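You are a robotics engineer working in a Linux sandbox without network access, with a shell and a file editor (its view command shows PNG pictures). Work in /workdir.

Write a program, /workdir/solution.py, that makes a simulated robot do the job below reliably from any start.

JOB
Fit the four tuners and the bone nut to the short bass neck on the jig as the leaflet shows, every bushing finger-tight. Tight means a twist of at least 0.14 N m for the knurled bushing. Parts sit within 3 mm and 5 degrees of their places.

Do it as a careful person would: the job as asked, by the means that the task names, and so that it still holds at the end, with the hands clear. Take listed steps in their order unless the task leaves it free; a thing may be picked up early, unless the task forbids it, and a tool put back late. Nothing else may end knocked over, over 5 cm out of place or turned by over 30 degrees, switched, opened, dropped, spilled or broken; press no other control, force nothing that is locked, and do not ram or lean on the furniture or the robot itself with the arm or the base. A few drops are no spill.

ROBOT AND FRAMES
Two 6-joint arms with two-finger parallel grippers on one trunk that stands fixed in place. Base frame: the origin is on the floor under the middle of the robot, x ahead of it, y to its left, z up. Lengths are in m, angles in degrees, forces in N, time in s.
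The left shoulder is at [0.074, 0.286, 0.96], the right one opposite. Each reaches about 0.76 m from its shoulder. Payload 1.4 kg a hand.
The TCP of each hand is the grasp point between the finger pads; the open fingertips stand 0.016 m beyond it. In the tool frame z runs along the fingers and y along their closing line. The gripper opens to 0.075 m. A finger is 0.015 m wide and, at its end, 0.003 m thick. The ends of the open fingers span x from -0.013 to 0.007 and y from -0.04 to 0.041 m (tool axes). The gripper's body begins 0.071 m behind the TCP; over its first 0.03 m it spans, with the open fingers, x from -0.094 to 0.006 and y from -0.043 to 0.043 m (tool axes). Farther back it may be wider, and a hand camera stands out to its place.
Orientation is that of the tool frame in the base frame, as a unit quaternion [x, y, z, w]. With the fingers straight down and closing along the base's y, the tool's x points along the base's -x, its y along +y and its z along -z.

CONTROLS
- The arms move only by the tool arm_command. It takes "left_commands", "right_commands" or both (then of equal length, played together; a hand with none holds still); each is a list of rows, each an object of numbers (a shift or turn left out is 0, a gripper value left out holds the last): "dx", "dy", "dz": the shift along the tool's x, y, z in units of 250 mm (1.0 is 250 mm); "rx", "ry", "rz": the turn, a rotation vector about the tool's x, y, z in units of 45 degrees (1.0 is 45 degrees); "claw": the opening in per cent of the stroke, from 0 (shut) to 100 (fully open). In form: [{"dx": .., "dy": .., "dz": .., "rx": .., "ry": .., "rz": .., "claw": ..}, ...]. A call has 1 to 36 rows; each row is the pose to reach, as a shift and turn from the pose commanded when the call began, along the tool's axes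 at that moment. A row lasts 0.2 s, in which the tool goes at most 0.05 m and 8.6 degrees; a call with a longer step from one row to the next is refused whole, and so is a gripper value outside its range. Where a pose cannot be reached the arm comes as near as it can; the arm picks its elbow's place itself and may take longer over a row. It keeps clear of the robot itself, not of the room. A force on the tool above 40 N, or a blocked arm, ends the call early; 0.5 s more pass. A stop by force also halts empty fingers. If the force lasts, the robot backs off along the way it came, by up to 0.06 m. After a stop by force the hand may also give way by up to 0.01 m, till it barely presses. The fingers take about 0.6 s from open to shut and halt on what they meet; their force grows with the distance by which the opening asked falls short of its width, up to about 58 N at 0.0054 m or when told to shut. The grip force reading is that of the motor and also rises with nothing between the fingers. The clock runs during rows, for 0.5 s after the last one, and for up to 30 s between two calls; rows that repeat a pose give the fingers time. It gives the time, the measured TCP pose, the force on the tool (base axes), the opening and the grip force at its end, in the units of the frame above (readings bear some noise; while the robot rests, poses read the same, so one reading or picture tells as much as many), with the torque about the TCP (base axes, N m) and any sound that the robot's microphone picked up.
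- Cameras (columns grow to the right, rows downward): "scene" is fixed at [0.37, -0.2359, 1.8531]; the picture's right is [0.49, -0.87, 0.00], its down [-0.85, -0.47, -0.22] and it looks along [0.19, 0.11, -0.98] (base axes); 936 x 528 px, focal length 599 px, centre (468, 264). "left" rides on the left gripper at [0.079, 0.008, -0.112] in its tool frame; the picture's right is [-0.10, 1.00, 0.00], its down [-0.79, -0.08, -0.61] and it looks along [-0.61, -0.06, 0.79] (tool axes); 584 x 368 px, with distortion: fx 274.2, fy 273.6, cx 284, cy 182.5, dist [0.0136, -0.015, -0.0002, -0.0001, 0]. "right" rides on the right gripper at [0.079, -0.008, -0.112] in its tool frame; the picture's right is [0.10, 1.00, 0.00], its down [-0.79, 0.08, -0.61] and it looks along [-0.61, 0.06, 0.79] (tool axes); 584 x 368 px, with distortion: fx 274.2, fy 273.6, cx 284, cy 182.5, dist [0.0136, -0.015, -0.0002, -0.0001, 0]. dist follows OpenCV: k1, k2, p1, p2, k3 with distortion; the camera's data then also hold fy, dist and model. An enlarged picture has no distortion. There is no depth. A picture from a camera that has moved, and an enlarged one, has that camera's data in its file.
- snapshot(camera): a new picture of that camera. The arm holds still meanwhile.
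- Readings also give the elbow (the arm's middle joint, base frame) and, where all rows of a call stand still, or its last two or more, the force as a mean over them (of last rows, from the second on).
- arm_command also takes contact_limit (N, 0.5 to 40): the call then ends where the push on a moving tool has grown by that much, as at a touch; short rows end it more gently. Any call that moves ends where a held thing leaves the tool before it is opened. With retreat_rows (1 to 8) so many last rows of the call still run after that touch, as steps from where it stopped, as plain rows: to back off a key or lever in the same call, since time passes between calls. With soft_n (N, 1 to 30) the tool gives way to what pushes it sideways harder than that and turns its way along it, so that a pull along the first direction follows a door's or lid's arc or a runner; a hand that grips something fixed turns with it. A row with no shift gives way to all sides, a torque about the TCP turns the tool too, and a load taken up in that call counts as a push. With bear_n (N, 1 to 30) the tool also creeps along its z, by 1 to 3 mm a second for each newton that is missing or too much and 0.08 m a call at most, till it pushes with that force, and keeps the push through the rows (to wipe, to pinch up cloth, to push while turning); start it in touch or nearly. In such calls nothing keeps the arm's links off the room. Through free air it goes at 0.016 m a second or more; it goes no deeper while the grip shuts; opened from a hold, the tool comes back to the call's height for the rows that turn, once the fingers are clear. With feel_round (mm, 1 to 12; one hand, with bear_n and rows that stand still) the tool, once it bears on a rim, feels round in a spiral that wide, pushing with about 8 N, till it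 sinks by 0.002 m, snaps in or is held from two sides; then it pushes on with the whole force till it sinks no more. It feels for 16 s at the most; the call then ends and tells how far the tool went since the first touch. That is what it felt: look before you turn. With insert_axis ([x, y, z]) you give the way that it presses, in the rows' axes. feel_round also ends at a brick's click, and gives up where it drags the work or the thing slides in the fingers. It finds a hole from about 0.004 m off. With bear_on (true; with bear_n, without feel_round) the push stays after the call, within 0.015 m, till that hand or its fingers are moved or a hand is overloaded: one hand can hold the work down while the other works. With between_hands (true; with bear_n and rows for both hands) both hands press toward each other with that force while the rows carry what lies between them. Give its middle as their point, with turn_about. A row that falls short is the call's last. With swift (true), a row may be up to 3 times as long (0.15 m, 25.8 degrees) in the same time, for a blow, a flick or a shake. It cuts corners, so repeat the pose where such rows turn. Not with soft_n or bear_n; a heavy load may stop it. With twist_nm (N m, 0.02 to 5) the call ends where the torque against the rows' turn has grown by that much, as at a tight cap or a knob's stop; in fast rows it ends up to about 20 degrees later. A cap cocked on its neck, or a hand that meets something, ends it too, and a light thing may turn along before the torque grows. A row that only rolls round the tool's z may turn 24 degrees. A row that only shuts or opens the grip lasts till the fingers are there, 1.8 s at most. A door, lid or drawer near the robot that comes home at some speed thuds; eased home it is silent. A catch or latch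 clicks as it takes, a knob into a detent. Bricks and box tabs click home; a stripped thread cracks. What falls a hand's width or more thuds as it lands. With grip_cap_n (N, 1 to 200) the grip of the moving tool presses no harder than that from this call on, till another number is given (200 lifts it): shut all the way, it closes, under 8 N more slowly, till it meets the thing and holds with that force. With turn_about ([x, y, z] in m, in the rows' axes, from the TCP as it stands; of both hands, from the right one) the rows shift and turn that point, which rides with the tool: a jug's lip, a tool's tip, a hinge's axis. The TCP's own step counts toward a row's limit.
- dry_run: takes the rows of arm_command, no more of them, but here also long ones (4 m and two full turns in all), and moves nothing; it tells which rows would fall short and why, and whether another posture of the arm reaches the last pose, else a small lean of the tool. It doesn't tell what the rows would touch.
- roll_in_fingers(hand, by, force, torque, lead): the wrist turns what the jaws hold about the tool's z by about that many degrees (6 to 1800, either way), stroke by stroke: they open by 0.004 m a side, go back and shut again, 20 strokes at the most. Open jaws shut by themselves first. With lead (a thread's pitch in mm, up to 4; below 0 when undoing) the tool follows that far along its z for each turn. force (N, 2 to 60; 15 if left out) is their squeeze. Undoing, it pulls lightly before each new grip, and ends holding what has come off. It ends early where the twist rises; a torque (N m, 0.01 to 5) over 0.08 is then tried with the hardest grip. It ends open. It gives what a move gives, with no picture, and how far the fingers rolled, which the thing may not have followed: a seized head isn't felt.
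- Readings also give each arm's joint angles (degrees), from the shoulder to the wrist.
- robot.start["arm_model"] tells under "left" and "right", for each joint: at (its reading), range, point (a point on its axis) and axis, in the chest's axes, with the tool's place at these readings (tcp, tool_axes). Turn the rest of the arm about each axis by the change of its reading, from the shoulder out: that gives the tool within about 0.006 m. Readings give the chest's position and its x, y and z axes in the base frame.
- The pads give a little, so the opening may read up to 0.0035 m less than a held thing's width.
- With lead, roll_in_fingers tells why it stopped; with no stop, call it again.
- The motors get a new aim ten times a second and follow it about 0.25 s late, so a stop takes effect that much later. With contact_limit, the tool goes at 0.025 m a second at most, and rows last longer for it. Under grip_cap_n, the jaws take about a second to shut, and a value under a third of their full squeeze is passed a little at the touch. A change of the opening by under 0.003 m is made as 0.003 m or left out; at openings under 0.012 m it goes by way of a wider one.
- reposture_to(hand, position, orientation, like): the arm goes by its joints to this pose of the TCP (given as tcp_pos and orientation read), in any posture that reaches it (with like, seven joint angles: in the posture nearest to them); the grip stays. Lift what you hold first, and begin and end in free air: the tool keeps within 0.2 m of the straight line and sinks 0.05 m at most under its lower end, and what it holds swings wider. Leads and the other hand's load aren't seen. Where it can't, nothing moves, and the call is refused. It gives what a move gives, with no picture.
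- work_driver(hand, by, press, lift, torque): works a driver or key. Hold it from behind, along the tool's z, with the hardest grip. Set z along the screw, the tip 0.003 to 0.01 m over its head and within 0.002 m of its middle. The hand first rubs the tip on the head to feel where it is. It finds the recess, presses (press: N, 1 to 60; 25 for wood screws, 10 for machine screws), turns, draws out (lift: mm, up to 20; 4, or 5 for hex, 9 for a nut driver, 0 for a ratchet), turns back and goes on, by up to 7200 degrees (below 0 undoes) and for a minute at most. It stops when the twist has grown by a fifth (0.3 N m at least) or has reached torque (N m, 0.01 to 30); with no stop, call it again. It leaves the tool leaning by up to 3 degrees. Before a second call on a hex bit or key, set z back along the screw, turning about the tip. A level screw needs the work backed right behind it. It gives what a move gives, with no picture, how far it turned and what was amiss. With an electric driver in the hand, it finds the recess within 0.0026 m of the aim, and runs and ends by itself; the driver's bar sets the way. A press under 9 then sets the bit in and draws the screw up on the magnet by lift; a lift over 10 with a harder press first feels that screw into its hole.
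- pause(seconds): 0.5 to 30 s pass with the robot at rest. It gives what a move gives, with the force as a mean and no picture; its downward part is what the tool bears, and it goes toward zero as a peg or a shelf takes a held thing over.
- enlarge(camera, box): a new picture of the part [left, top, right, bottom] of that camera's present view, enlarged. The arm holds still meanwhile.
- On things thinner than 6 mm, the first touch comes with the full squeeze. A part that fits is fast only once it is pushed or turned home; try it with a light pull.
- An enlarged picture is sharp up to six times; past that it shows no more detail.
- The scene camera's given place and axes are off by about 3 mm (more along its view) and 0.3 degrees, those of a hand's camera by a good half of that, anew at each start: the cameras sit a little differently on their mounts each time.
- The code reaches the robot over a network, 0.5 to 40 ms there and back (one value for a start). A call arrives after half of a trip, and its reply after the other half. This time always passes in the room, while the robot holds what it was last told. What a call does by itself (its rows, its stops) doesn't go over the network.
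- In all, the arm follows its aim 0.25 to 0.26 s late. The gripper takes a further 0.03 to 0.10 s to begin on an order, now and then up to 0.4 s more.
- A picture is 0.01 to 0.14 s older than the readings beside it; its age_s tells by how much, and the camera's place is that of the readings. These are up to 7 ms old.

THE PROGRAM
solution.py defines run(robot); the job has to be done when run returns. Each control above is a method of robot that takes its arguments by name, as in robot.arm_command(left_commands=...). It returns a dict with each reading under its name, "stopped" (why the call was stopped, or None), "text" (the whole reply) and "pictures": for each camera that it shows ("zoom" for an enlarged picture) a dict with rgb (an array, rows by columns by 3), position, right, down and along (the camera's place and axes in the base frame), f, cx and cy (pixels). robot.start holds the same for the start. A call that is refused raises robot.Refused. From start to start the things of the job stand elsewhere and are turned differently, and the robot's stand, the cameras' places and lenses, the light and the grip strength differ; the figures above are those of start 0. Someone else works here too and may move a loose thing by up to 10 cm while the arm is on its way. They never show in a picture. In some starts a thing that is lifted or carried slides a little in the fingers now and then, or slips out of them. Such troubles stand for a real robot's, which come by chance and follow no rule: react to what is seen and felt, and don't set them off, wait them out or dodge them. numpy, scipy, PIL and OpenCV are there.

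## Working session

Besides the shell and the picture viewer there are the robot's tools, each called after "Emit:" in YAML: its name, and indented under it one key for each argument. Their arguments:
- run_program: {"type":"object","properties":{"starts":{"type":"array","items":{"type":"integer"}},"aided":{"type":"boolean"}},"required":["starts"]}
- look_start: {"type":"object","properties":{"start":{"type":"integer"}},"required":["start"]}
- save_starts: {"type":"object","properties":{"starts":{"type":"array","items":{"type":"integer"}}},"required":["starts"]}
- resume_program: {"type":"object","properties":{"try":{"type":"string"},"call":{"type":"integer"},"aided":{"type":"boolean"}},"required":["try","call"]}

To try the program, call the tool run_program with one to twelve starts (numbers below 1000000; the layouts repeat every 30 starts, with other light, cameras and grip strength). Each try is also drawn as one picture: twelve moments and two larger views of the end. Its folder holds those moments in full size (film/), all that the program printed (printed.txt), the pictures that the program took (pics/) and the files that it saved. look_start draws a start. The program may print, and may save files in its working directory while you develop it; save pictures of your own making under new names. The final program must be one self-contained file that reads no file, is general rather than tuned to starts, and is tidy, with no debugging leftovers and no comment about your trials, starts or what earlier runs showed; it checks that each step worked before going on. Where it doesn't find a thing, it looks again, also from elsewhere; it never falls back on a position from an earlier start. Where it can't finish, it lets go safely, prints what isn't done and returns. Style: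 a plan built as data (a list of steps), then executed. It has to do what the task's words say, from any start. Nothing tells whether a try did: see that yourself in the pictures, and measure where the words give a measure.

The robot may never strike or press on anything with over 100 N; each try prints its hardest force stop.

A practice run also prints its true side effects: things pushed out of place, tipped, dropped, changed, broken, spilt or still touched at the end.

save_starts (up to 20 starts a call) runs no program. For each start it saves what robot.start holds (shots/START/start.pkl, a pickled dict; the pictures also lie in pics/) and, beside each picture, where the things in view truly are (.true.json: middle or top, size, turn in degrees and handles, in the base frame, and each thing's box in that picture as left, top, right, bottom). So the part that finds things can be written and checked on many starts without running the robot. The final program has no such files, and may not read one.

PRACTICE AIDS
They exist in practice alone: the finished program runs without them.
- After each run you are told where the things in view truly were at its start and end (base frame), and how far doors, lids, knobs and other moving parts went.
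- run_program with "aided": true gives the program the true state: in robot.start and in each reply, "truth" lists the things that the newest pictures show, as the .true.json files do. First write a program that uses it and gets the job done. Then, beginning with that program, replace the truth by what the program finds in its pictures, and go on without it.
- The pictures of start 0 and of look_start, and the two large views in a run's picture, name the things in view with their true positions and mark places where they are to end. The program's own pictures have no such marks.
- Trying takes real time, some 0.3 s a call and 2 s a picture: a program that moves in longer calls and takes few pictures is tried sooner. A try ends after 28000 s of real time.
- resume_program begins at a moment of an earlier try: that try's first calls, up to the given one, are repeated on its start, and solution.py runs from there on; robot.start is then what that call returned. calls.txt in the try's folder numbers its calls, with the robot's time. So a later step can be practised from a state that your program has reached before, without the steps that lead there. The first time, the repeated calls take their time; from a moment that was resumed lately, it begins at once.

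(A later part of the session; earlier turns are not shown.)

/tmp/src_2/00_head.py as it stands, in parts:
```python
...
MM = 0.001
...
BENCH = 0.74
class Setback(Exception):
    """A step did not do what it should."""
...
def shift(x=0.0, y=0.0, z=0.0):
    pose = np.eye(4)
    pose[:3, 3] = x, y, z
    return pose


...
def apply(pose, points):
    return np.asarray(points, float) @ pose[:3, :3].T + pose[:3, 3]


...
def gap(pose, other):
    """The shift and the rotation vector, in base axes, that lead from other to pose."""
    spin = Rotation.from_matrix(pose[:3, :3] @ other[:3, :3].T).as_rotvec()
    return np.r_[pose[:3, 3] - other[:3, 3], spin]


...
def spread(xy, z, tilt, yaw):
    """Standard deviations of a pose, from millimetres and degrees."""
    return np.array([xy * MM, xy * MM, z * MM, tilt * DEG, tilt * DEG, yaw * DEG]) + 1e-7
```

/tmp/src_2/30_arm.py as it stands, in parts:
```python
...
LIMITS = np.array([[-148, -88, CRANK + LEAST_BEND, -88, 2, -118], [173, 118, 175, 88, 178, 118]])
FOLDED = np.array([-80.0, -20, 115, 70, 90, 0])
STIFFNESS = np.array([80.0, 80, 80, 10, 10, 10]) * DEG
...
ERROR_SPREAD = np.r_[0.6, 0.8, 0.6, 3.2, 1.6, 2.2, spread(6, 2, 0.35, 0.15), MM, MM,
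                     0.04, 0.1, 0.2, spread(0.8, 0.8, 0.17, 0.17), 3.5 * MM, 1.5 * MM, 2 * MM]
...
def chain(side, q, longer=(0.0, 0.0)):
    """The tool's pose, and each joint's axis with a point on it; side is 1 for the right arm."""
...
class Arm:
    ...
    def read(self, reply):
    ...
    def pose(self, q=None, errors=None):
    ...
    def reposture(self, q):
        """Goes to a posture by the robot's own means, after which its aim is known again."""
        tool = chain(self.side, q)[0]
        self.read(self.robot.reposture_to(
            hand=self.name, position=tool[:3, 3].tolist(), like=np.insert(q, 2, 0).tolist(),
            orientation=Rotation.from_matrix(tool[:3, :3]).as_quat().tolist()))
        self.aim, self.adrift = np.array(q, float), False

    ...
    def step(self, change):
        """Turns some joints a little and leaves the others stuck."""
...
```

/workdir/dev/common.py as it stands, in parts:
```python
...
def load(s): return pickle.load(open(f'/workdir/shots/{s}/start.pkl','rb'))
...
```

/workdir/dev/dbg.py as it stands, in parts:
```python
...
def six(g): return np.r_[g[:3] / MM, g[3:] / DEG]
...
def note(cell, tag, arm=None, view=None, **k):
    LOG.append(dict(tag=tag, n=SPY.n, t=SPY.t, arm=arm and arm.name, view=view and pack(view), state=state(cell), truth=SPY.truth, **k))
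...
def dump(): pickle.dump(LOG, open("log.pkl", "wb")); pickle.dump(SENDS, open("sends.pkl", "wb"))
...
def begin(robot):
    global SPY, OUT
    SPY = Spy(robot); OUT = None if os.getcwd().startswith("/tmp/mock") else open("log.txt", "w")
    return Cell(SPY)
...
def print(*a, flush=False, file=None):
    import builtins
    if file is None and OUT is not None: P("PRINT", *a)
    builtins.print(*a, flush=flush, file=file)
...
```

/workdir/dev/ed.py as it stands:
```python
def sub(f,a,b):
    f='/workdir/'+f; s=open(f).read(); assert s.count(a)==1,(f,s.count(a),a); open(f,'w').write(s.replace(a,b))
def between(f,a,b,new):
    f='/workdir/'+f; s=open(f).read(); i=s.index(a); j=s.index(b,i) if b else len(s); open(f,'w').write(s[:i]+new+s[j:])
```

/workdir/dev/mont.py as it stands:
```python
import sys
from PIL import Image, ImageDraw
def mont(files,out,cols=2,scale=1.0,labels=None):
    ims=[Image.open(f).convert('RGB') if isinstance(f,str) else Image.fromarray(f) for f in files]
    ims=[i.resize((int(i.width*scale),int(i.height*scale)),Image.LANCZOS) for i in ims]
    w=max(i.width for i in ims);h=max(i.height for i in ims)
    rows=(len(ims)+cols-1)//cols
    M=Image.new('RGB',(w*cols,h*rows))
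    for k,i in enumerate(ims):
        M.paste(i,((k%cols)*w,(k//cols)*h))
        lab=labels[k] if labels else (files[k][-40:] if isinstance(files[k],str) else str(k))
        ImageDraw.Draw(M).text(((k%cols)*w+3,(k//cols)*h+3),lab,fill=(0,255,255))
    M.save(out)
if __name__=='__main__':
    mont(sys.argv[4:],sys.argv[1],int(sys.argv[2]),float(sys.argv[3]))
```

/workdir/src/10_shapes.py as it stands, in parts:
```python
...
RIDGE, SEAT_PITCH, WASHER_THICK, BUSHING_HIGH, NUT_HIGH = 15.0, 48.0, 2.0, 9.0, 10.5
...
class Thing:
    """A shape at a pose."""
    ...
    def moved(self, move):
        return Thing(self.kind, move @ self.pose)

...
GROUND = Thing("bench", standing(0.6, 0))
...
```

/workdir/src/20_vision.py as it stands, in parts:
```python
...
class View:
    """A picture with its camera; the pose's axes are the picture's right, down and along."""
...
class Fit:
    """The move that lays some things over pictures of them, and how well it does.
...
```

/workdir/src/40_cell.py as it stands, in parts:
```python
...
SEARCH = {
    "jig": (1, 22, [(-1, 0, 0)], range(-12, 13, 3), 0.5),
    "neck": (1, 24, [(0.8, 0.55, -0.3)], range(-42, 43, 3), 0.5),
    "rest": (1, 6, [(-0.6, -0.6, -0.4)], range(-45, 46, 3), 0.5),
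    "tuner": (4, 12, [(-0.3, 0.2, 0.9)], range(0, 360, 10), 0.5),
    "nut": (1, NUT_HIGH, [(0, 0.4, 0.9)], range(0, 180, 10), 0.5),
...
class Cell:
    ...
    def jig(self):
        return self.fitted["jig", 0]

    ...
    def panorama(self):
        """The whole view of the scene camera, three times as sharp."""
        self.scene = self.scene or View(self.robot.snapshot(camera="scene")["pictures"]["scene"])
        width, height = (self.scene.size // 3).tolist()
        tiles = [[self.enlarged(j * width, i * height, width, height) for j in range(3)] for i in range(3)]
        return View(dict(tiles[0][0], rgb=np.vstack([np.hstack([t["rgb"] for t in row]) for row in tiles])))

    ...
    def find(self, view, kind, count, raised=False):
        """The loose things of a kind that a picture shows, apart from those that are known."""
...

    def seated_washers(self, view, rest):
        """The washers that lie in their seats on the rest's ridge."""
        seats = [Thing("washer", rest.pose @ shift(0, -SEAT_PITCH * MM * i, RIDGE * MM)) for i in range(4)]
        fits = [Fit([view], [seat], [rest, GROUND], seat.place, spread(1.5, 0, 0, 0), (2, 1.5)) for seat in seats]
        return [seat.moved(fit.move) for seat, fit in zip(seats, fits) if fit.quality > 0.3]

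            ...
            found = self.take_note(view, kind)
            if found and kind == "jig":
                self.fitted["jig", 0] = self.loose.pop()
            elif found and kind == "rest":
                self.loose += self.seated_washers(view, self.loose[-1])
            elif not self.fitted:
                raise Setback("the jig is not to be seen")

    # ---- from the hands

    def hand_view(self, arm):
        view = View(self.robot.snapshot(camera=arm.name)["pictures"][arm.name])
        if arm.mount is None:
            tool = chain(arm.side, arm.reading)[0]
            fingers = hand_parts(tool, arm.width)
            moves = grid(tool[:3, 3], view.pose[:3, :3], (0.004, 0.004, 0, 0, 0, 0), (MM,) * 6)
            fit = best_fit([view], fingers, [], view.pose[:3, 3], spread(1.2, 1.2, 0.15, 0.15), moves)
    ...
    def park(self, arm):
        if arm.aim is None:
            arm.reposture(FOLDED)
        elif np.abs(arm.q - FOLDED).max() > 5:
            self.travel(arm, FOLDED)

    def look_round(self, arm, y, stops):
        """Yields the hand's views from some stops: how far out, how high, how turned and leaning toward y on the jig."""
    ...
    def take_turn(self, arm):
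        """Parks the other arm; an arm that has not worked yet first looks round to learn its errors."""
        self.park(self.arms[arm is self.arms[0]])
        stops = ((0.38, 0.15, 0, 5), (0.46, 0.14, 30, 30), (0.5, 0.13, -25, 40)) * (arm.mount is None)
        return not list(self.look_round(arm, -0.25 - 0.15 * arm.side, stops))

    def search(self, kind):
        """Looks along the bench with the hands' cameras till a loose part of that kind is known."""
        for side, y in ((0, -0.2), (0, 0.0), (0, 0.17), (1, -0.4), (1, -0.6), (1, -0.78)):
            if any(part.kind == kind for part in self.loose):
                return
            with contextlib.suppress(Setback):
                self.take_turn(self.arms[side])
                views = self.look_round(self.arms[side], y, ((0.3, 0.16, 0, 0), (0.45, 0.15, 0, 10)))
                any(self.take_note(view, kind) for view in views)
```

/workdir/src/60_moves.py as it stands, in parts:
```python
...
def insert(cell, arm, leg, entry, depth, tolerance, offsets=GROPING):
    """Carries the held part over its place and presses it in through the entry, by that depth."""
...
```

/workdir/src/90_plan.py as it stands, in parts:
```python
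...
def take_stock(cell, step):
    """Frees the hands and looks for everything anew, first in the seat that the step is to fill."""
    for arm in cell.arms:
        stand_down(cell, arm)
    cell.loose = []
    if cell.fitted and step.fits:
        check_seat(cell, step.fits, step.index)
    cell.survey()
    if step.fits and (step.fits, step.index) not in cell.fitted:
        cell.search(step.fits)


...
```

```bash
cd /workdir; cat > dev/t91.py <<'E'
from lib import *
S=[s for s in range(140) if s%30<20]
cams={}
allp=[]
for s in S:
    st=pickle.load(open(f'/workdir/shots/{s}/start.pkl','rb')); p=st['pictures']['scene']
    v=View(p); v.rgb=None; cams[s]=v
    c=v.pose[:3,3]; al=v.pose[:3,2]; hit=c+al*(BENCH-c[2])/al[2]
    tilt=np.degrees(np.arccos(-al[2]))
    if tilt>27: print(s,np.round(c,2),'hit',np.round(hit[:2],2),'tilt %.0f f %.0f'%(tilt,p['f']))
pickle.dump({s:(v.pose,v.focal,v.centre,v.size) for s,v in cams.items()},open('cams.pkl','wb'))
L=pickle.load(open('layouts.pkl','rb')); print(type(L), len(L)); print(L[0] if not isinstance(L,dict) else list(L.items())[0])
E
cd dev; python t91.py | cut -c1-600
```

```text
14 [0.31 0.75 1.52] hit [0.48 0.08] tilt 41 f 633
32 [ 0.16 -0.95  1.58] hit [0.5  0.12] tilt 53 f 725
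35 [0.15 0.8  1.49] hit [0.51 0.11] tilt 46 f 625
44 [-0.01  0.71  1.38] hit [0.61 0.03] tilt 55 f 655
45 [0.27 0.81 1.55] hit [0.54 0.16] tilt 41 f 608
46 [-0.15  0.98  1.71] hit [0.53 0.17] tilt 47 f 725
66 [ 0.19 -0.43  1.73] hit [0.57 0.11] tilt 34 f 682
74 [0.09 1.1  1.56] hit [0.53 0.  ] tilt 55 f 725
75 [-0.02  0.73  1.45] hit [0.67 0.1 ] tilt 53 f 698
76 [0.05 0.87 1.38] hit [0.54 0.17] tilt 53 f 608
97 [ 0.37 -0.6   1.46] hit [0.43 0.09] tilt 44 f 583
104 [0.3  0.73 1.53] hit [0.49 0.09] tilt 40 f 632
130 [ 0.13 -0.35  1.72] hit [0.57 0.13] tilt 34 f 552
135 [ 0.28 -0.51  1.68] hit [0.5 0.2] tilt 38 f 559
<class 'dict'> 20
(0, [('neck', array([[1.  , 0.  , 0.  , 0.6 ],
       [0.  , 1.  , 0.  , 0.13],
       [0.  , 0.  , 1.  , 0.74],
       [0.  , 0.  , 0.  , 1.  ]])), ('nut', array([[ 0.98,  0.21,  0.  ,  0.53],
       [-0.21,  0.98,  0.  , -0.57],
       [ 0.  ,  0.  ,  1.  ,  0.74],
       [ 0.  ,  0.  ,  0.  ,  1.  ]])), ('tuner', array([[-0.91,  0.41,  0.  ,  0.47],
       [-0.41, -0.91,  0.  ,  0.01],
       [ 0.  ,  0.  ,  1.  ,  0.74],
       [ 0.  ,  0.  ,  0.  ,  1.  ]])), ('washer', array([[ 1.  ,  0.  ,  0.  ,  0.49],
       [ 0.  ,  1.  ,  0.  , -0.13],
       [ 0.  ,  0.  ,  1.  ,  0.76],
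       [ 0.  ,  0.  ,  0.  ,  1.  ]])), ('tuner', array([[ 0.05,  1.  ,  0.  ,  0.49],
       [-1.  ,  0.05,  0.  ,  0.13],
       [ 0.  ,  0.  ,  1.  ,  0.74],
       [ 0.  ,  0.  ,  0.  ,  1.  ]])), ('washer', array([[ 1.  ,  0.  ,  0.  ,  0.49],
       [ 0.  ,  1.  ,  0.  , -0.17],
       [ 0.  ,  0.  ,  1.  ,  0.76],
       [ 0.  ,  0.  ,  0.  ,  1.  ]])), ('tuner', array([[-0.82, -0.57,  0.  ,  0.53],
       [ 0.57, -0.82,  0.  ,  0.21],
       [ 0.  ,  0.  ,  1.  ,  0.74],
       [ 0.  ,  0.  ,  0.  ,  1.  ]])), ('washer', array([[ 1.  ,  0.  ,  0.  ,  0.49],
       [ 0.  ,  1.  ,  0.  , -0.22],
       [ 0.  ,  0.  ,  1.  ,  0.76],
       [ 0.  ,  0.  ,  0.  ,  1.  ]])), ('tuner', array([[-0.16,  0.99,  0.  ,  0.43],
       [-0.99, -0.16,  0.  , -0.1 ],
       [ 0.  ,  0.  ,  1.  ,  0.74],
       [ 0.  ,  0.  ,  0.  ,  1.  ]])), ('washer', array([[ 1.  ,  0.  ,  0.  ,  0.5 ],
       [ 0.  ,  1.  ,  0.  , -0.27],
       [ 0.  ,  0.  ,  1.  ,  0.76],
       [ 0.  ,  0.  ,  0.  ,  1.  ]])), ('bushing', array([[ 1.  ,  0.  ,  0.  ,  0.61],
       [ 0.  ,  1.  ,  0.  , -0.56],
       [ 0.  ,  0.  ,  1.  ,  0.74],
       [ 0.  ,  0.  ,  0.  ,  1.  ]])), ('bushing', array([[ 1.  ,  0.  ,  0.  ,  0.43],
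       [ 0.  ,  1.  ,  0.  , -0.44],
       [ 0.  ,  0.  ,  1.  ,  0.74],
       [ 0.  ,  0.  ,  0.  ,  1.  ]])), ('bushing', array([[ 1.  ,  0.  ,  0.  ,  0.52],
       [ 0.  ,  1.  ,  0.  , -0.4 ],
       [ 0.  ,  0.  ,  1.  ,  0.74],
       [ 0.  ,  0.  ,  0.  ,  1.  ]])), ('bushing', array([[ 1.  ,  0.  ,  0.  ,  0.58],
       [ 0.  ,  1.  ,  0.  , -0.49],
       [ 0.  ,  0.  ,  1.  ,  0.74],
       [ 0.  ,  0.  ,  0.  ,  1.  ]])), ('rest', array([[ 1.  , -0.04,  0.  ,  0.49],
       [ 0.04,  1.  ,  0.  , -0.13],
       [ 0.  ,  0.  ,  1.  ,  0.74],
       [ 0.  ,  0.  ,  0.  ,  1.  ]])), ('jig', array([[ 1.  ,  0.  , -0.  ,  0.71],
       [-0.  ,  1.  , -0.  ,  0.17],
       [ 0.  ,  0.  ,  1.  ,  0.74],
       [ 0.  ,  0.  ,  0.  ,  1.  ]]))])
```

```bash
cd /workdir; cat > dev/t92.py <<'E'
from lib import *
cams=pickle.load(open('cams.pkl','rb'))
X,Y=np.meshgrid(np.linspace(0.38,0.72,18),np.linspace(-0.68,0.5,50))
G=np.stack([X.ravel(),Y.ravel(),np.full(X.size,BENCH)],1)
def hidden(side,q,eye):
    tool,_,pts=chain(side,q)
    j=np.vstack([pts[1:5],apply(tool,[(-0.044,0,-0.08),(0,0,0)])])
    P=np.concatenate([np.linspace(a,b,8) for a,b in zip(j,j[1:])]+[apply(tool,[(0.08,0,-0.115)])])
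    r=G-eye; r/=np.linalg.norm(r,axis=1)[:,None]
    d=np.linalg.norm(np.cross((P-eye)[:,None],r),axis=2)
    return (d<0.055).any(0)
C={'F':FOLDED}
for q0 in (-80,-110,-140):
    for name,r in (('a',[-20,115,70]),('b',[10,95,60]),('c',[35,70,60])):
        C['%d%s'%(q0,name)]=np.array([q0,*r,90,0.])
for q0 in (0,-30,40): C['%da'%q0]=np.array([q0,-20,115,70,90,0.])
C['back']=np.array([0,-45,125,80,90,0.])
print({k:np.round(chain(1,q)[0][:3,3],2).tolist() for k,q in C.items()})
print('       ',' '.join('%5s'%k for k in C))
for s,(pose,*_) in cams.items():
    for side in (-1,1):
        h=[hidden(side,q,pose[:3,3]).mean()*100 for q in C.values()]
        if h[0]>0: print('%3d %2d '%(s,side),' '.join('%5.1f'%x for x in h),np.round(pose[:3,3],2))
E
cd dev; python t92.py | cut -c1-900
```

```text
{'F': [0.09, -0.5, 1.0], '-80a': [0.09, -0.5, 1.0], '-80b': [0.12, -0.63, 0.97], '-80c': [0.14, -0.74, 0.93], '-110a': [-0.01, -0.49, 1.0], '-110b': [-0.06, -0.62, 0.97], '-110c': [-0.09, -0.72, 0.93], '-140a': [-0.09, -0.43, 1.0], '-140b': [-0.2, -0.52, 0.97], '-140c': [-0.28, -0.58, 0.93], '0a': [0.26, -0.3, 1.0], '-30a': [0.23, -0.4, 1.0], '40a': [0.21, -0.17, 1.0], 'back': [0.16, -0.3, 1.01]}
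            F  -80a  -80b  -80c -110a -110b -110c -140a -140b -140c    0a  -30a   40a  back
 44 -1   54.4  54.4  97.1  42.0   1.0   0.3   0.0   6.2   0.0   0.0  51.9  65.0  28.7  35.1 [-0.01  0.71  1.38]
 46 -1   10.8  10.8  15.4   8.8   2.8   0.0   0.0   7.6   0.0   0.0  49.4  47.9  27.9  22.3 [-0.15  0.98  1.71]
 75 -1   39.4  39.4  48.2  16.1   2.1   0.0   0.0   9.2   0.0   0.0  57.9  69.7  29.8  32.2 [-0.02  0.73  1.45]
 76 -1    4.3   4.3  35.9  23.1   0.0   0.0   0.0   0.0   0.0   0.0  41.1  49.8  12.6  12.0 [0.05 0.87 1.38]
```

```bash
cd /workdir/dev; python - <<'E'
src=open('t92.py').read().split("C={'F'")[0]
exec(src)
C={}
for q0 in (-110,-120,-130):
    for name,r in (('a',[-10,110,68]),('b',[0,102,65]),('c',[10,95,60])):
        C['%d%s'%(q0,name)]=np.array([q0,*r,90,0.])
print({k:np.round(chain(1,q)[0][:3,3],2).tolist() for k,q in C.items()})
print('       ',' '.join('%5s'%k for k in C))
E_=[p[0][:3,3] for p in cams.values()]+[np.array(e) for e in ((-0.1,0.7,1.38),(-0.2,0.9,1.4),(-0.15,0.6,1.5),(-0.2,0.45,1.6),(-0.25,0.3,1.7))]
for s,e in enumerate(E_):
    for side in (-1,1):
        h=[hidden(side,q,e).mean()*100 for q in C.values()]
        if max(h)>0: print('%3d %2d '%(s,side),' '.join('%5.1f'%x for x in h),np.round(e,2))
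Q=np.array([[pickle.load(open(f'/workdir/shots/{s}/start.pkl','rb'))[a+'_joint angles'] for a in ('left','right')] for s in cams])
print(Q.min(0),Q.max(0))
E
```

```text
{'-110a': [-0.02, -0.52, 0.99], '-110b': [-0.04, -0.57, 0.99], '-110c': [-0.06, -0.62, 0.97], '-120a': [-0.06, -0.5, 0.99], '-120b': [-0.08, -0.55, 0.99], '-120c': [-0.11, -0.59, 0.97], '-130a': [-0.09, -0.48, 0.99], '-130b': [-0.12, -0.52, 0.99], '-130c': [-0.16, -0.56, 0.97]}
        -110a -110b -110c -120a -120b -120c -130a -130b -130c
 34 -1    0.9   0.4   0.3   1.3   0.2   0.0   1.7   0.0   0.0 [-0.01  0.71  1.38]
 36 -1    1.7   0.0   0.0   1.9   0.0   0.0   2.8   0.0   0.0 [-0.15  0.98  1.71]
 55 -1    1.8   1.4   0.0   2.7   0.9   0.0   3.3   0.4   0.0 [-0.02  0.73  1.45]
100 -1   42.8  43.8  37.6  19.2  18.9  18.7  20.2  17.2  13.7 [-0.1   0.7   1.38]
101 -1   35.7  40.8  43.0  17.2  16.9  16.8  17.7  15.8  13.9 [-0.2  0.9  1.4]
102 -1   38.9  30.1  18.1  30.8  22.0  11.4  28.0  19.4   8.3 [-0.15  0.6   1.5 ]
103 -1   19.4  14.1   7.8  16.1  10.3   4.6  14.3   8.8   3.0 [-0.2   0.45  1.6 ]
104 -1   10.8   6.9   3.1  10.1   5.9   2.2   9.3   5.2   1.3 [-0.25  0.3   1.7 ]
104  1    0.1   0.0   0.0   0.1   0.0   0.0   0.1   0.0   0.0 [-0.25  0.3   1.7 ]
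[[-44.1  -3.9   0.   81.1  70.9  89.3 -43.4]
 [-46.3   3.9   0.   77.4  70.6  89.2 -45.7]] [[ 46.6  22.8   0.  108.9  85.7  90.7  46. ]
 [ 48.7  25.6   0.  104.9  84.9  90.8  47.8]]
```

```bash
cd /workdir; cp -r src /tmp/src_3; cat dev/ed.py; python - <<'E'
import sys; sys.path.insert(0,'dev')
from ed import *
sub('src/30_arm.py','FOLDED = np.array([-80.0, -20, 115, 70, 90, 0])','FOLDED = np.array([-120.0, 8, 96, 61, 90, 0])')
sub('src/40_cell.py','''        if arm.aim is None:
            arm.reposture(FOLDED)
        elif np.abs''','''        """Swings an arm back, where it hides nothing from the scene camera."""
        if arm.aim is None:
            arm.reposture(np.r_[-45, FOLDED[1:]])
        if np.abs''')
between('src/40_cell.py','    def seated_washers(','    # ---- from the hands','''    def seated_washers(self, view):
        """The washers that lie in their seats on the rest's ridge, apart from those that are known."""
        for rest, i in itertools.product([thing for thing in self.loose if thing.kind == "rest"], range(4)):
            seat = Thing("washer", rest.pose @ shift(0, -SEAT_PITCH * MM * i, RIDGE * MM))
            if all(np.linalg.norm(seat.place - thing.place) > 0.01 for thing in self.loose if thing is not rest):
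                fit = Fit([view], [seat], self.things + [GROUND], seat.place, spread(1.5, 0, 0, 0), (2, 1.5))
                if fit.quality > 0.3 and fit.count > 15 and self.lacking("washer"):
                    yield seat.moved(fit.move)

    def lacking(self, kind):
        return max(SEARCH[kind][0] - sum(thing.kind == kind for thing in self.things), 0)

    def take_note(self, view):
        """Adds the things that a picture shows and that are not yet known."""
        for kind in SEARCH:
            if kind == "washer":
                self.loose.extend(self.seated_washers(view))
            for raised in (False, True)[:SEARCH[kind][0]]:
                self.loose += self.find(view, kind, self.lacking(kind), raised) if self.lacking(kind) else []
            if not self.fitted and not self.loose:
                raise Setback("the jig is not to be seen")
            if not self.fitted:
                self.fitted["jig", 0] = self.loose.pop()

    def survey(self):
        """Finds the things that are not yet known: from above with the arms out of the way, then by the hands."""
        for arm in self.arms:
            self.park(arm)
            arm.doubt = arm.doubt + np.diag(0.2 * ERROR_SPREAD) ** 2
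        self.take_note(self.panorama())
        for side, y in ((0, -0.2), (0, 0.0), (0, 0.17), (1, -0.4), (1, -0.6), (1, -0.78)):
            if any(map(self.lacking, SEARCH)):
                with contextlib.suppress(Setback):
                    self.take_turn(self.arms[side])
                    for view in self.look_round(self.arms[side], y, ((0.3, 0.16, 0, 0), (0.45, 0.15, 0, 10))):
                        self.take_note(view)

''')
s=open('src/40_cell.py').read()
s=s[:s.index('\n    def search(self, kind):')]
open('src/40_cell.py','w').write(s)
sub('src/90_plan.py','''    if step.fits and (step.fits, step.index) not in cell.fitted:
        cell.search(step.fits)
''','')
E
tail -22 src/40_cell.py; cat dev/e12.py; cat dev/build.py; awk 'length>120{print FILENAME": "FNR}' src/*
```

```text
def sub(f,a,b):
    f='/workdir/'+f; s=open(f).read(); assert s.count(a)==1,(f,s.count(a),a); open(f,'w').write(s.replace(a,b))
def between(f,a,b,new):
    f='/workdir/'+f; s=open(f).read(); i=s.index(a); j=s.index(b,i) if b else len(s); open(f,'w').write(s[:i]+new+s[j:])

    def park(self, arm):
        """Swings an arm back, where it hides nothing from the scene camera."""
        if arm.aim is None:
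            arm.reposture(np.r_[-45, FOLDED[1:]])
        if np.abs(arm.q - FOLDED).max() > 5:
            self.travel(arm, FOLDED)

    def look_round(self, arm, y, stops):
        """Yields the hand's views from some stops: how far out, how high, how turned and leaning toward y on the jig."""
        toward = apply(self.jig.pose, (-0.1, y, 0)) - shoulder(arm.side)
        bearing = np.arctan2(toward[1], toward[0]) / DEG
        for radius, height, yaw, lean in stops:
            place = apply(standing(*shoulder(arm.side)[:2], bearing), (radius, 0, height))
            self.travel(arm, arm.reachable(arm.solve(hand_pose(place, bearing + yaw, lean))), width=STROKE, hold=4)
            yield self.look(arm)

    def take_turn(self, arm):
        """Parks the other arm; an arm that has not worked yet first looks round to learn its errors."""
        self.park(self.arms[arm is self.arms[0]])
        stops = ((0.38, 0.15, 0, 5), (0.46, 0.14, 30, 30), (0.5, 0.13, -25, 40)) * (arm.mount is None)
        return not list(self.look_round(arm, -0.25 - 0.15 * arm.side, stops))
def run(robot):
    cell = begin(robot); rng = np.random.default_rng(int(robot.start["left_tcp_pos"][0] * 1e4))
    step = PLAN[5]; SPY.last = robot.start
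    def stock():
        for arm in cell.arms: stand_down(cell, arm)
        cell.loose = []; cell.survey()
        rest = [t for t in cell.loose if t.kind == "rest"][0]
        ws = [t for t in cell.loose if t.kind == "washer"]
        def off(t):
            p = apply(inverse(rest.pose), t.place) / MM
            return p, np.hypot(p[0], wrap(p[1], SEAT_PITCH)) > 3 or abs(p[2] - RIDGE) > 1
        P("WASHERS", [(off(t)[0], round(slant(t.pose))) for t in ws if off(t)[1]], len(ws))
        return rest, sorted(ws, key=lambda t: not off(t)[1])
    try:
        for k in range(7):
            try:
                rest, ws = stock()
                goal = shift(z=0.005) @ seat(cell, "washer", 1)
                part, leg = choose(cell, ws, goal)
                if not cell.take_turn(leg.arm):
                    part, leg = choose(cell, ws, goal); cell.take_turn(leg.arm)
                arm = leg.arm; stray = ws.index(part) == 0 and k > 0
                P("TAKE", ws.index(part), apply(inverse(rest.pose), part.place) / MM, round(slant(part.pose)))
                take(cell, part, leg)
                inspect(cell, arm); inspect(cell, arm)
                P("TAKEN w %.1f" % (arm.width / MM), "slant %.0f" % slant(arm.held.pose), six(gap(arm.grip, inverse(leg.grip))))
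                if k == 6: break
                x = rng.uniform(-18, 18) if k % 3 < 2 else rng.uniform(-60, -40)
                place = apply(rest.pose, np.array([x, rng.uniform(-6, 14), rng.uniform(24, 40)]) * MM)
                P("DROP at", apply(inverse(rest.pose), place) / MM)
                cell.travel(arm, arm.solve(shift(*(place - arm.held.place)) @ arm.pose()))
                let_go(arm, 45); cell.look(arm)
            except Setback as e:
                print("round", k, e)
            dump()
    except Exception:
        traceback.print_exc()
    dump()
import glob,sys
s=''.join(open(f).read().rstrip('\n')+'\n\n\n' for f in sorted(glob.glob('/workdir/src/*.py')))
for extra in sys.argv[1:]: s+=open(extra).read()+'\n\n'
open('/workdir/solution.py','w').write(s.rstrip('\n')+'\n')
compile(s,'solution.py','exec');print('built',s.count('\n'),'lines')
src/40_cell.py: 230
```

```bash
cd /workdir; python - <<'E'
import sys; sys.path.insert(0,'dev')
from ed import *
sub('src/40_cell.py','''"""Yields the hand's views from some stops: how far out, how high, how turned and leaning toward y on the jig."""''','''"""Yields the hand's views toward y on the jig; a stop tells how far out, how high, how turned and leaning."""''')
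E
cat > dev/e13.py <<'E'
def run(robot):
    cell = begin(robot)
    try:
        cell.survey(); note(cell, "first"); dump()
        first = list(cell.loose)
        rng = np.random.default_rng(int(robot.start["left_tcp_pos"][0] * 1e4))
        drop = [rng.choice([t for t in first if t.kind == k]) for k in ("tuner", "bushing", "nut")] + [t for t in first if t.kind in ("rest", "washer")]
        cell.loose = [t for t in first if t not in drop]
        tn = cell.take_note; seen = []
        def take_note(view):
            seen.append(1)
            if len(seen) > 1:
                n = len(cell.loose); t0 = time.process_time(); tn(view)
                P("NOTE cpu %.1f" % (time.process_time() - t0), [(t.kind, min([six(gap(t.pose, o.pose))[[0, 1, 2, 5]] for o in drop if o.kind == t.kind], key=lambda g: np.abs(g[:3]).sum())) for t in cell.loose[n:]])
        cell.take_note = take_note; cell.panorama = lambda: None
        cell.survey()
        for arm in cell.arms: cell.park(arm)
    except Exception:
        traceback.print_exc()
    dump()
E
python dev/build.py dev/dbg.py dev/e13.py; awk 'length>120{print FILENAME": "FNR}' src/*
```

```text
built 2144 lines
```

Emit:
run_program:
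  starts: [32,44,46,74,75,76,97,135]

```text
start 32: the program ran to its end; ended at 98 s after 52 calls; force stops 0; side effects: none; picture: runs/041_start32/film.png
truly, at the start (base frame, m): short bass neck middle [0.534, 0.123, 0.755], turned -89.0 degrees; bone nut middle [0.6, -0.05, 0.745], turned -180.0 degrees; bass tuner middle [0.473, 0.485, 0.766], turned -54.0 degrees; washer middle [0.414, 0.114, 0.756], turned -90.0 degrees; bass tuner middle [0.405, 0.31, 0.766], turned -96.0 degrees; washer middle [0.414, 0.066, 0.756], turned -90.0 degrees; bass tuner middle [0.397, 0.424, 0.766], turned 1.0 degrees; washer middle [0.414, 0.018, 0.756], turned -90.0 degrees; bass tuner middle [0.4, 0.224, 0.766], turned 32.0 degrees; washer middle [0.415, -0.03, 0.756], turned -90.0 degrees; knurled bushing middle [0.576, -0.315, 0.744], turned -23.0 degrees; knurled bushing middle [0.496, -0.332, 0.744], turned 77.0 degrees; knurled bushing middle [0.559, -0.259, 0.744], turned -2.0 degrees; knurled bushing middle [0.414, -0.182, 0.744], turned 65.0 degrees; washer rest middle [0.414, 0.014, 0.747], turned -90.0 degrees
truly, at the end (base frame, m): short bass neck middle [0.534, 0.123, 0.755], turned -89.0 degrees; bone nut middle [0.6, -0.05, 0.745], turned -180.0 degrees; bass tuner middle [0.473, 0.485, 0.766], turned -54.0 degrees; washer middle [0.414, 0.114, 0.756], turned -90.0 degrees; bass tuner middle [0.405, 0.31, 0.766], turned -96.0 degrees; washer middle [0.414, 0.066, 0.756], turned -90.0 degrees; bass tuner middle [0.397, 0.424, 0.766], turned 1.0 degrees; washer middle [0.414, 0.018, 0.756], turned -90.0 degrees; bass tuner middle [0.4, 0.224, 0.766], turned 32.0 degrees; washer middle [0.415, -0.03, 0.756], turned -90.0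 degrees; knurled bushing middle [0.576, -0.315, 0.744], turned -23.0 degrees; knurled bushing middle [0.496, -0.332, 0.744], turned 77.0 degrees; knurled bushing middle [0.559, -0.259, 0.744], turned -2.0 degrees; knurled bushing middle [0.414, -0.182, 0.744], turned 65.0 degrees

start 44: the program ran to its end; ended at 44 s after 25 calls; force stops 0; side effects: none; picture: runs/041_start44/film.png
truly, at the start (base frame, m): short bass neck middle [0.548, 0.134, 0.755], turned -89.0 degrees; bone nut middle [0.371, -0.074, 0.745], turned 118.0 degrees; bass tuner middle [0.424, 0.435, 0.766], turned -54.0 degrees; washer middle [0.429, 0.102, 0.756], turned -88.0 degrees; bass tuner middle [0.44, 0.353, 0.766], turned -111.0 degrees; washer middle [0.431, 0.054, 0.756], turned -88.0 degrees; bass tuner middle [0.415, 0.295, 0.766], turned -94.0 degrees; washer middle [0.432, 0.006, 0.756], turned -88.0 degrees; bass tuner middle [0.407, 0.186, 0.766], turned 140.0 degrees; washer middle [0.434, -0.041, 0.756], turned -88.0 degrees; knurled bushing middle [0.523, -0.315, 0.744], turned 120.0 degrees; knurled bushing middle [0.38, -0.321, 0.744], turned -125.0 degrees; knurled bushing middle [0.424, -0.227, 0.744], turned 64.0 degrees; knurled bushing middle [0.481, -0.163, 0.744], turned 74.0 degrees; washer rest middle [0.433, 0.003, 0.747], turned -88.0 degrees
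truly, at the end (base frame, m): short bass neck middle [0.548, 0.134, 0.755], turned -89.0 degrees; bone nut middle [0.371, -0.074, 0.745], turned 118.0 degrees; bass tuner middle [0.424, 0.435, 0.766], turned -54.0 degrees; washer middle [0.429, 0.102, 0.756], turned -88.0 degrees; bass tuner middle [0.44, 0.353, 0.766], turned -111.0 degrees; washer middle [0.431, 0.054, 0.756], turned -88.0 degrees; bass tuner middle [0.415, 0.295, 0.766], turned -94.0 degrees; washer middle [0.432, 0.006, 0.756], turned -88.0 degrees; bass tuner middle [0.407, 0.186, 0.766], turned 140.0 degrees; washer middle [0.434, -0.041, 0.756], turned -88.0 degrees; knurled bushing middle [0.523, -0.315, 0.744], turned 120.0 degrees; knurled bushing middle [0.38, -0.321, 0.744], turned -125.0 degrees; knurled bushing middle [0.424, -0.227, 0.744], turned 64.0 degrees; knurled bushing middle [0.481, -0.163, 0.744], turned 74.0 degrees

start 46: the program ran to its end; ended at 81 s after 44 calls; force stops 0; side effects: none; picture: runs/041_start46/film.png
truly, at the start (base frame, m): short bass neck middle [0.485, 0.21, 0.755], turned -91.0 degrees; bone nut middle [0.39, -0.137, 0.745], turned -83.0 degrees; bass tuner middle [0.391, 0.48, 0.766], turned -81.0 degrees; washer middle [0.347, 0.214, 0.756], turned -90.0 degrees; bass tuner middle [0.383, 0.428, 0.766], turned -94.0 degrees; washer middle [0.347, 0.166, 0.756], turned -90.0 degrees; bass tuner middle [0.389, 0.576, 0.766], turned 101.0 degrees; washer middle [0.346, 0.118, 0.756], turned -90.0 degrees; bass tuner middle [0.356, 0.346, 0.766], turned 20.0 degrees; washer middle [0.346, 0.07, 0.756], turned -90.0 degrees; knurled bushing middle [0.376, -0.227, 0.744], turned 30.0 degrees; knurled bushing middle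 [0.399, -0.077, 0.744], turned 130.0 degrees; knurled bushing middle [0.528, -0.19, 0.744], turned -3.0 degrees; knurled bushing middle [0.493, -0.139, 0.744], turned 62.0 degrees; washer rest middle [0.346, 0.114, 0.747], turned -90.0 degrees
truly, at the end (base frame, m): short bass neck middle [0.485, 0.21, 0.755], turned -91.0 degrees; bone nut middle [0.39, -0.137, 0.745], turned -83.0 degrees; bass tuner middle [0.391, 0.48, 0.766], turned -81.0 degrees; washer middle [0.347, 0.214, 0.756], turned -90.0 degrees; bass tuner middle [0.383, 0.428, 0.766], turned -94.0 degrees; washer middle [0.347, 0.166, 0.756], turned -90.0 degrees; bass tuner middle [0.389, 0.576, 0.766], turned 101.0 degrees; washer middle [0.346, 0.118, 0.756], turned -90.0 degrees; bass tuner middle [0.356, 0.346, 0.766], turned 20.0 degrees; washer middle [0.346, 0.07, 0.756], turned -90.0 degrees; knurled bushing middle [0.376, -0.227, 0.744], turned 30.0 degrees; knurled bushing middle [0.399, -0.077, 0.744], turned 130.0 degrees; knurled bushing middle [0.528, -0.19, 0.744], turned -3.0 degrees; knurled bushing middle [0.493, -0.139, 0.744], turned 62.0 degrees

start 74: the program ran to its end; ended at 118 s after 57 calls; force stops 0; side effects: none; picture: runs/041_start74/film.png
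truly, at the start (base frame, m): short bass neck middle [0.548, 0.134, 0.755], turned -89.0 degrees; bone nut middle [0.371, -0.074, 0.745], turned 118.0 degrees; bass tuner middle [0.424, 0.435, 0.766], turned -54.0 degrees; washer middle [0.429, 0.102, 0.756], turned -88.0 degrees; bass tuner middle [0.44, 0.353, 0.766], turned -111.0 degrees; washer middle [0.431, 0.054, 0.756], turned -88.0 degrees; bass tuner middle [0.415, 0.295, 0.766], turned -94.0 degrees; washer middle [0.432, 0.006, 0.756], turned -88.0 degrees; bass tuner middle [0.407, 0.186, 0.766], turned 140.0 degrees; washer middle [0.434, -0.041, 0.756], turned -88.0 degrees; knurled bushing middle [0.523, -0.315, 0.744], turned 120.0 degrees; knurled bushing middle [0.38, -0.321, 0.744], turned -125.0 degrees; knurled bushing middle [0.424, -0.227, 0.744], turned 64.0 degrees; knurled bushing middle [0.481, -0.163, 0.744], turned 74.0 degrees; washer rest middle [0.433, 0.003, 0.747], turned -88.0 degrees
truly, at the end (base frame, m): short bass neck middle [0.548, 0.134, 0.755], turned -89.0 degrees; bone nut middle [0.371, -0.074, 0.745], turned 118.0 degrees; bass tuner middle [0.424, 0.435, 0.766], turned -54.0 degrees; washer middle [0.429, 0.102, 0.756], turned -88.0 degrees; bass tuner middle [0.44, 0.353, 0.766], turned -111.0 degrees; washer middle [0.431, 0.054, 0.756], turned -88.0 degrees; bass tuner middle [0.415, 0.295, 0.766], turned -94.0 degrees; washer middle [0.432, 0.006, 0.756], turned -88.0 degrees; bass tuner middle [0.407, 0.186, 0.766], turned 140.0 degrees; washer middle [0.434, -0.041, 0.756], turned -88.0 degrees; knurled bushing middle [0.523, -0.315, 0.744], turned 120.0 degrees; knurled bushing middle [0.38, -0.321, 0.744], turned -125.0 degrees; knurled bushing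 middle [0.424, -0.227, 0.744], turned 64.0 degrees; knurled bushing middle [0.481, -0.163, 0.744], turned 74.0 degrees

start 75: the program ran to its end; ended at 43 s after 25 calls; force stops 0; side effects: none; picture: runs/041_start75/film.png
truly, at the start (base frame, m): short bass neck middle [0.586, 0.246, 0.755], turned -93.0 degrees; bone nut middle [0.56, -0.112, 0.745], turned 157.0 degrees; bass tuner middle [0.461, 0.454, 0.766], turned -77.0 degrees; washer middle [0.498, 0.138, 0.756], turned -94.0 degrees; bass tuner middle [0.472, 0.366, 0.766], turned -136.0 degrees; washer middle [0.494, 0.09, 0.756], turned -94.0 degrees; bass tuner middle [0.5, 0.544, 0.766], turned -1.0 degrees; washer middle [0.491, 0.043, 0.756], turned -94.0 degrees; bass tuner middle [0.475, 0.225, 0.766], turned 174.0 degrees; washer middle [0.487, -0.005, 0.756], turned -94.0 degrees; knurled bushing middle [0.467, -0.173, 0.744], turned 61.0 degrees; knurled bushing middle [0.535, -0.264, 0.744], turned -51.0 degrees; knurled bushing middle [0.454, -0.233, 0.744], turned 7.0 degrees; knurled bushing middle [0.549, -0.164, 0.744], turned -110.0 degrees; valve middle [0.568, -0.445, 0.793], turned -90.0 degrees; valve holder middle [0.568, -0.445, 0.751], turned -90.0 degrees
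truly, at the end (base frame, m): short bass neck middle [0.586, 0.246, 0.755], turned -93.0 degrees; bone nut middle [0.56, -0.112, 0.745], turned 157.0 degrees; bass tuner middle [0.461, 0.454, 0.766], turned -77.0 degrees; washer middle [0.498, 0.138, 0.756], turned -94.0 degrees; bass tuner middle [0.472, 0.366, 0.766], turned -136.0 degrees; washer middle [0.494, 0.09, 0.756], turned -94.0 degrees; bass tuner middle [0.5, 0.544, 0.766], turned -1.0 degrees; washer middle [0.491, 0.043, 0.756], turned -94.0 degrees; bass tuner middle [0.475, 0.225, 0.766], turned 174.0 degrees; washer middle [0.487, -0.005, 0.756], turned -94.0 degrees; knurled bushing middle [0.467, -0.173, 0.744], turned 61.0 degrees; knurled bushing middle [0.535, -0.264, 0.744], turned -51.0 degrees; knurled bushing middle [0.454, -0.233, 0.744], turned 7.0 degrees; knurled bushing middle [0.549, -0.164, 0.744], turned -110.0 degrees

start 76: the program ran to its end; ended at 156 s after 70 calls; force stops 0; side effects: none; picture: runs/041_start76/film.png
truly, at the start (base frame, m): short bass neck middle [0.485, 0.21, 0.755], turned -91.0 degrees; bone nut middle [0.39, -0.137, 0.745], turned -83.0 degrees; bass tuner middle [0.391, 0.48, 0.766], turned -81.0 degrees; washer middle [0.347, 0.214, 0.756], turned -90.0 degrees; bass tuner middle [0.383, 0.428, 0.766], turned -94.0 degrees; washer middle [0.347, 0.166, 0.756], turned -90.0 degrees; bass tuner middle [0.389, 0.576, 0.766], turned 101.0 degrees; washer middle [0.346, 0.118, 0.756], turned -90.0 degrees; bass tuner middle [0.356, 0.346, 0.766], turned 20.0 degrees; washer middle [0.346, 0.07, 0.756], turned -90.0 degrees; knurled bushing middle [0.376, -0.227, 0.744], turned 30.0 degrees; knurled bushing middle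 [0.399, -0.077, 0.744], turned 130.0 degrees; knurled bushing middle [0.528, -0.19, 0.744], turned -3.0 degrees; knurled bushing middle [0.493, -0.139, 0.744], turned 62.0 degrees; washer rest middle [0.346, 0.114, 0.747], turned -90.0 degrees
truly, at the end (base frame, m): short bass neck middle [0.485, 0.21, 0.755], turned -91.0 degrees; bone nut middle [0.39, -0.137, 0.745], turned -83.0 degrees; bass tuner middle [0.391, 0.48, 0.766], turned -81.0 degrees; washer middle [0.347, 0.214, 0.756], turned -90.0 degrees; bass tuner middle [0.383, 0.428, 0.766], turned -94.0 degrees; washer middle [0.347, 0.166, 0.756], turned -90.0 degrees; bass tuner middle [0.389, 0.576, 0.766], turned 101.0 degrees; washer middle [0.346, 0.118, 0.756], turned -90.0 degrees; bass tuner middle [0.356, 0.346, 0.766], turned 20.0 degrees; washer middle [0.346, 0.07, 0.756], turned -90.0 degrees; knurled bushing middle [0.376, -0.227, 0.744], turned 30.0 degrees; knurled bushing middle [0.399, -0.077, 0.744], turned 130.0 degrees; knurled bushing middle [0.528, -0.19, 0.744], turned -3.0 degrees; knurled bushing middle [0.493, -0.139, 0.744], turned 62.0 degrees

start 97: the program ran to its end; ended at 43 s after 25 calls; force stops 0; side effects: none; picture: runs/041_start97/film.png
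truly, at the start (base frame, m): short bass neck middle [0.484, 0.124, 0.755], turned -90.0 degrees; bone nut middle [0.42, 0.057, 0.745], turned 159.0 degrees; bass tuner middle [0.422, 0.477, 0.766], turned -70.0 degrees; washer middle [0.383, 0.09, 0.756], turned -90.0 degrees; bass tuner middle [0.37, 0.375, 0.766], turned -66.0 degrees; washer middle [0.383, 0.042, 0.756], turned -90.0 degrees; bass tuner middle [0.374, 0.266, 0.766], turned -35.0 degrees; washer middle [0.383, -0.006, 0.756], turned -90.0 degrees; bass tuner middle [0.382, 0.179, 0.766], turned -97.0 degrees; washer middle [0.383, -0.054, 0.756], turned -90.0 degrees; knurled bushing middle [0.33, -0.012, 0.744], turned -38.0 degrees; knurled bushing middle [0.473, -0.277, 0.744], turned -128.0 degrees; knurled bushing middle [0.516, -0.221, 0.744], turned 147.0 degrees; knurled bushing middle [0.401, -0.19, 0.744], turned -110.0 degrees; washer rest middle [0.383, -0.01, 0.747], turned -90.0 degrees
truly, at the end (base frame, m): short bass neck middle [0.484, 0.124, 0.755], turned -90.0 degrees; bone nut middle [0.42, 0.057, 0.745], turned 159.0 degrees; bass tuner middle [0.422, 0.477, 0.766], turned -70.0 degrees; washer middle [0.383, 0.09, 0.756], turned -90.0 degrees; bass tuner middle [0.37, 0.375, 0.766], turned -66.0 degrees; washer middle [0.383, 0.042, 0.756], turned -90.0 degrees; bass tuner middle [0.374, 0.266, 0.766], turned -35.0 degrees; washer middle [0.383, -0.006, 0.756], turned -90.0 degrees; bass tuner middle [0.382, 0.179, 0.766], turned -97.0 degrees; washer middle [0.383, -0.054, 0.756], turned -90.0 degrees; knurled bushing middle [0.33, -0.012, 0.744], turned -38.0 degrees; knurled bushing middle [0.473, -0.277, 0.744], turned -128.0 degrees; knurled bushing middle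 [0.516, -0.221, 0.744], turned 147.0 degrees; knurled bushing middle [0.401, -0.19, 0.744], turned -110.0 degrees

start 135: the program ran to its end; ended at 88 s after 44 calls; force stops 0; side effects: none; picture: runs/041_start135/film.png
truly, at the start (base frame, m): short bass neck middle [0.586, 0.246, 0.755], turned -93.0 degrees; bone nut middle [0.56, -0.112, 0.745], turned 157.0 degrees; bass tuner middle [0.461, 0.454, 0.766], turned -77.0 degrees; washer middle [0.498, 0.138, 0.756], turned -94.0 degrees; bass tuner middle [0.472, 0.366, 0.766], turned -136.0 degrees; washer middle [0.494, 0.09, 0.756], turned -94.0 degrees; bass tuner middle [0.5, 0.544, 0.766], turned -1.0 degrees; washer middle [0.491, 0.043, 0.756], turned -94.0 degrees; bass tuner middle [0.475, 0.225, 0.766], turned 174.0 degrees; washer middle [0.487, -0.005, 0.756], turned -94.0 degrees; knurled bushing middle [0.467, -0.173, 0.744], turned 61.0 degrees; knurled bushing middle [0.535, -0.264, 0.744], turned -51.0 degrees; knurled bushing middle [0.454, -0.233, 0.744], turned 7.0 degrees; knurled bushing middle [0.549, -0.164, 0.744], turned -110.0 degrees; valve middle [0.568, -0.445, 0.793], turned -90.0 degrees; washer rest middle [0.49, 0.039, 0.747], turned -94.0 degrees
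truly, at the end (base frame, m): short bass neck middle [0.586, 0.246, 0.755], turned -93.0 degrees; bone nut middle [0.56, -0.112, 0.745], turned 157.0 degrees; bass tuner middle [0.461, 0.454, 0.766], turned -77.0 degrees; washer middle [0.498, 0.138, 0.756], turned -94.0 degrees; bass tuner middle [0.472, 0.366, 0.766], turned -136.0 degrees; washer middle [0.494, 0.09, 0.756], turned -94.0 degrees; bass tuner middle [0.5, 0.544, 0.766], turned -1.0 degrees; washer middle [0.491, 0.043, 0.756], turned -94.0 degrees; bass tuner middle [0.475, 0.225, 0.766], turned 174.0 degrees; washer middle [0.487, -0.005, 0.756], turned -94.0 degrees; knurled bushing middle [0.467, -0.173, 0.744], turned 61.0 degrees; knurled bushing middle [0.535, -0.264, 0.744], turned -51.0 degrees; knurled bushing middle [0.454, -0.233, 0.744], turned 7.0 degrees; knurled bushing middle [0.549, -0.164, 0.744], turned -110.0 degrees
```

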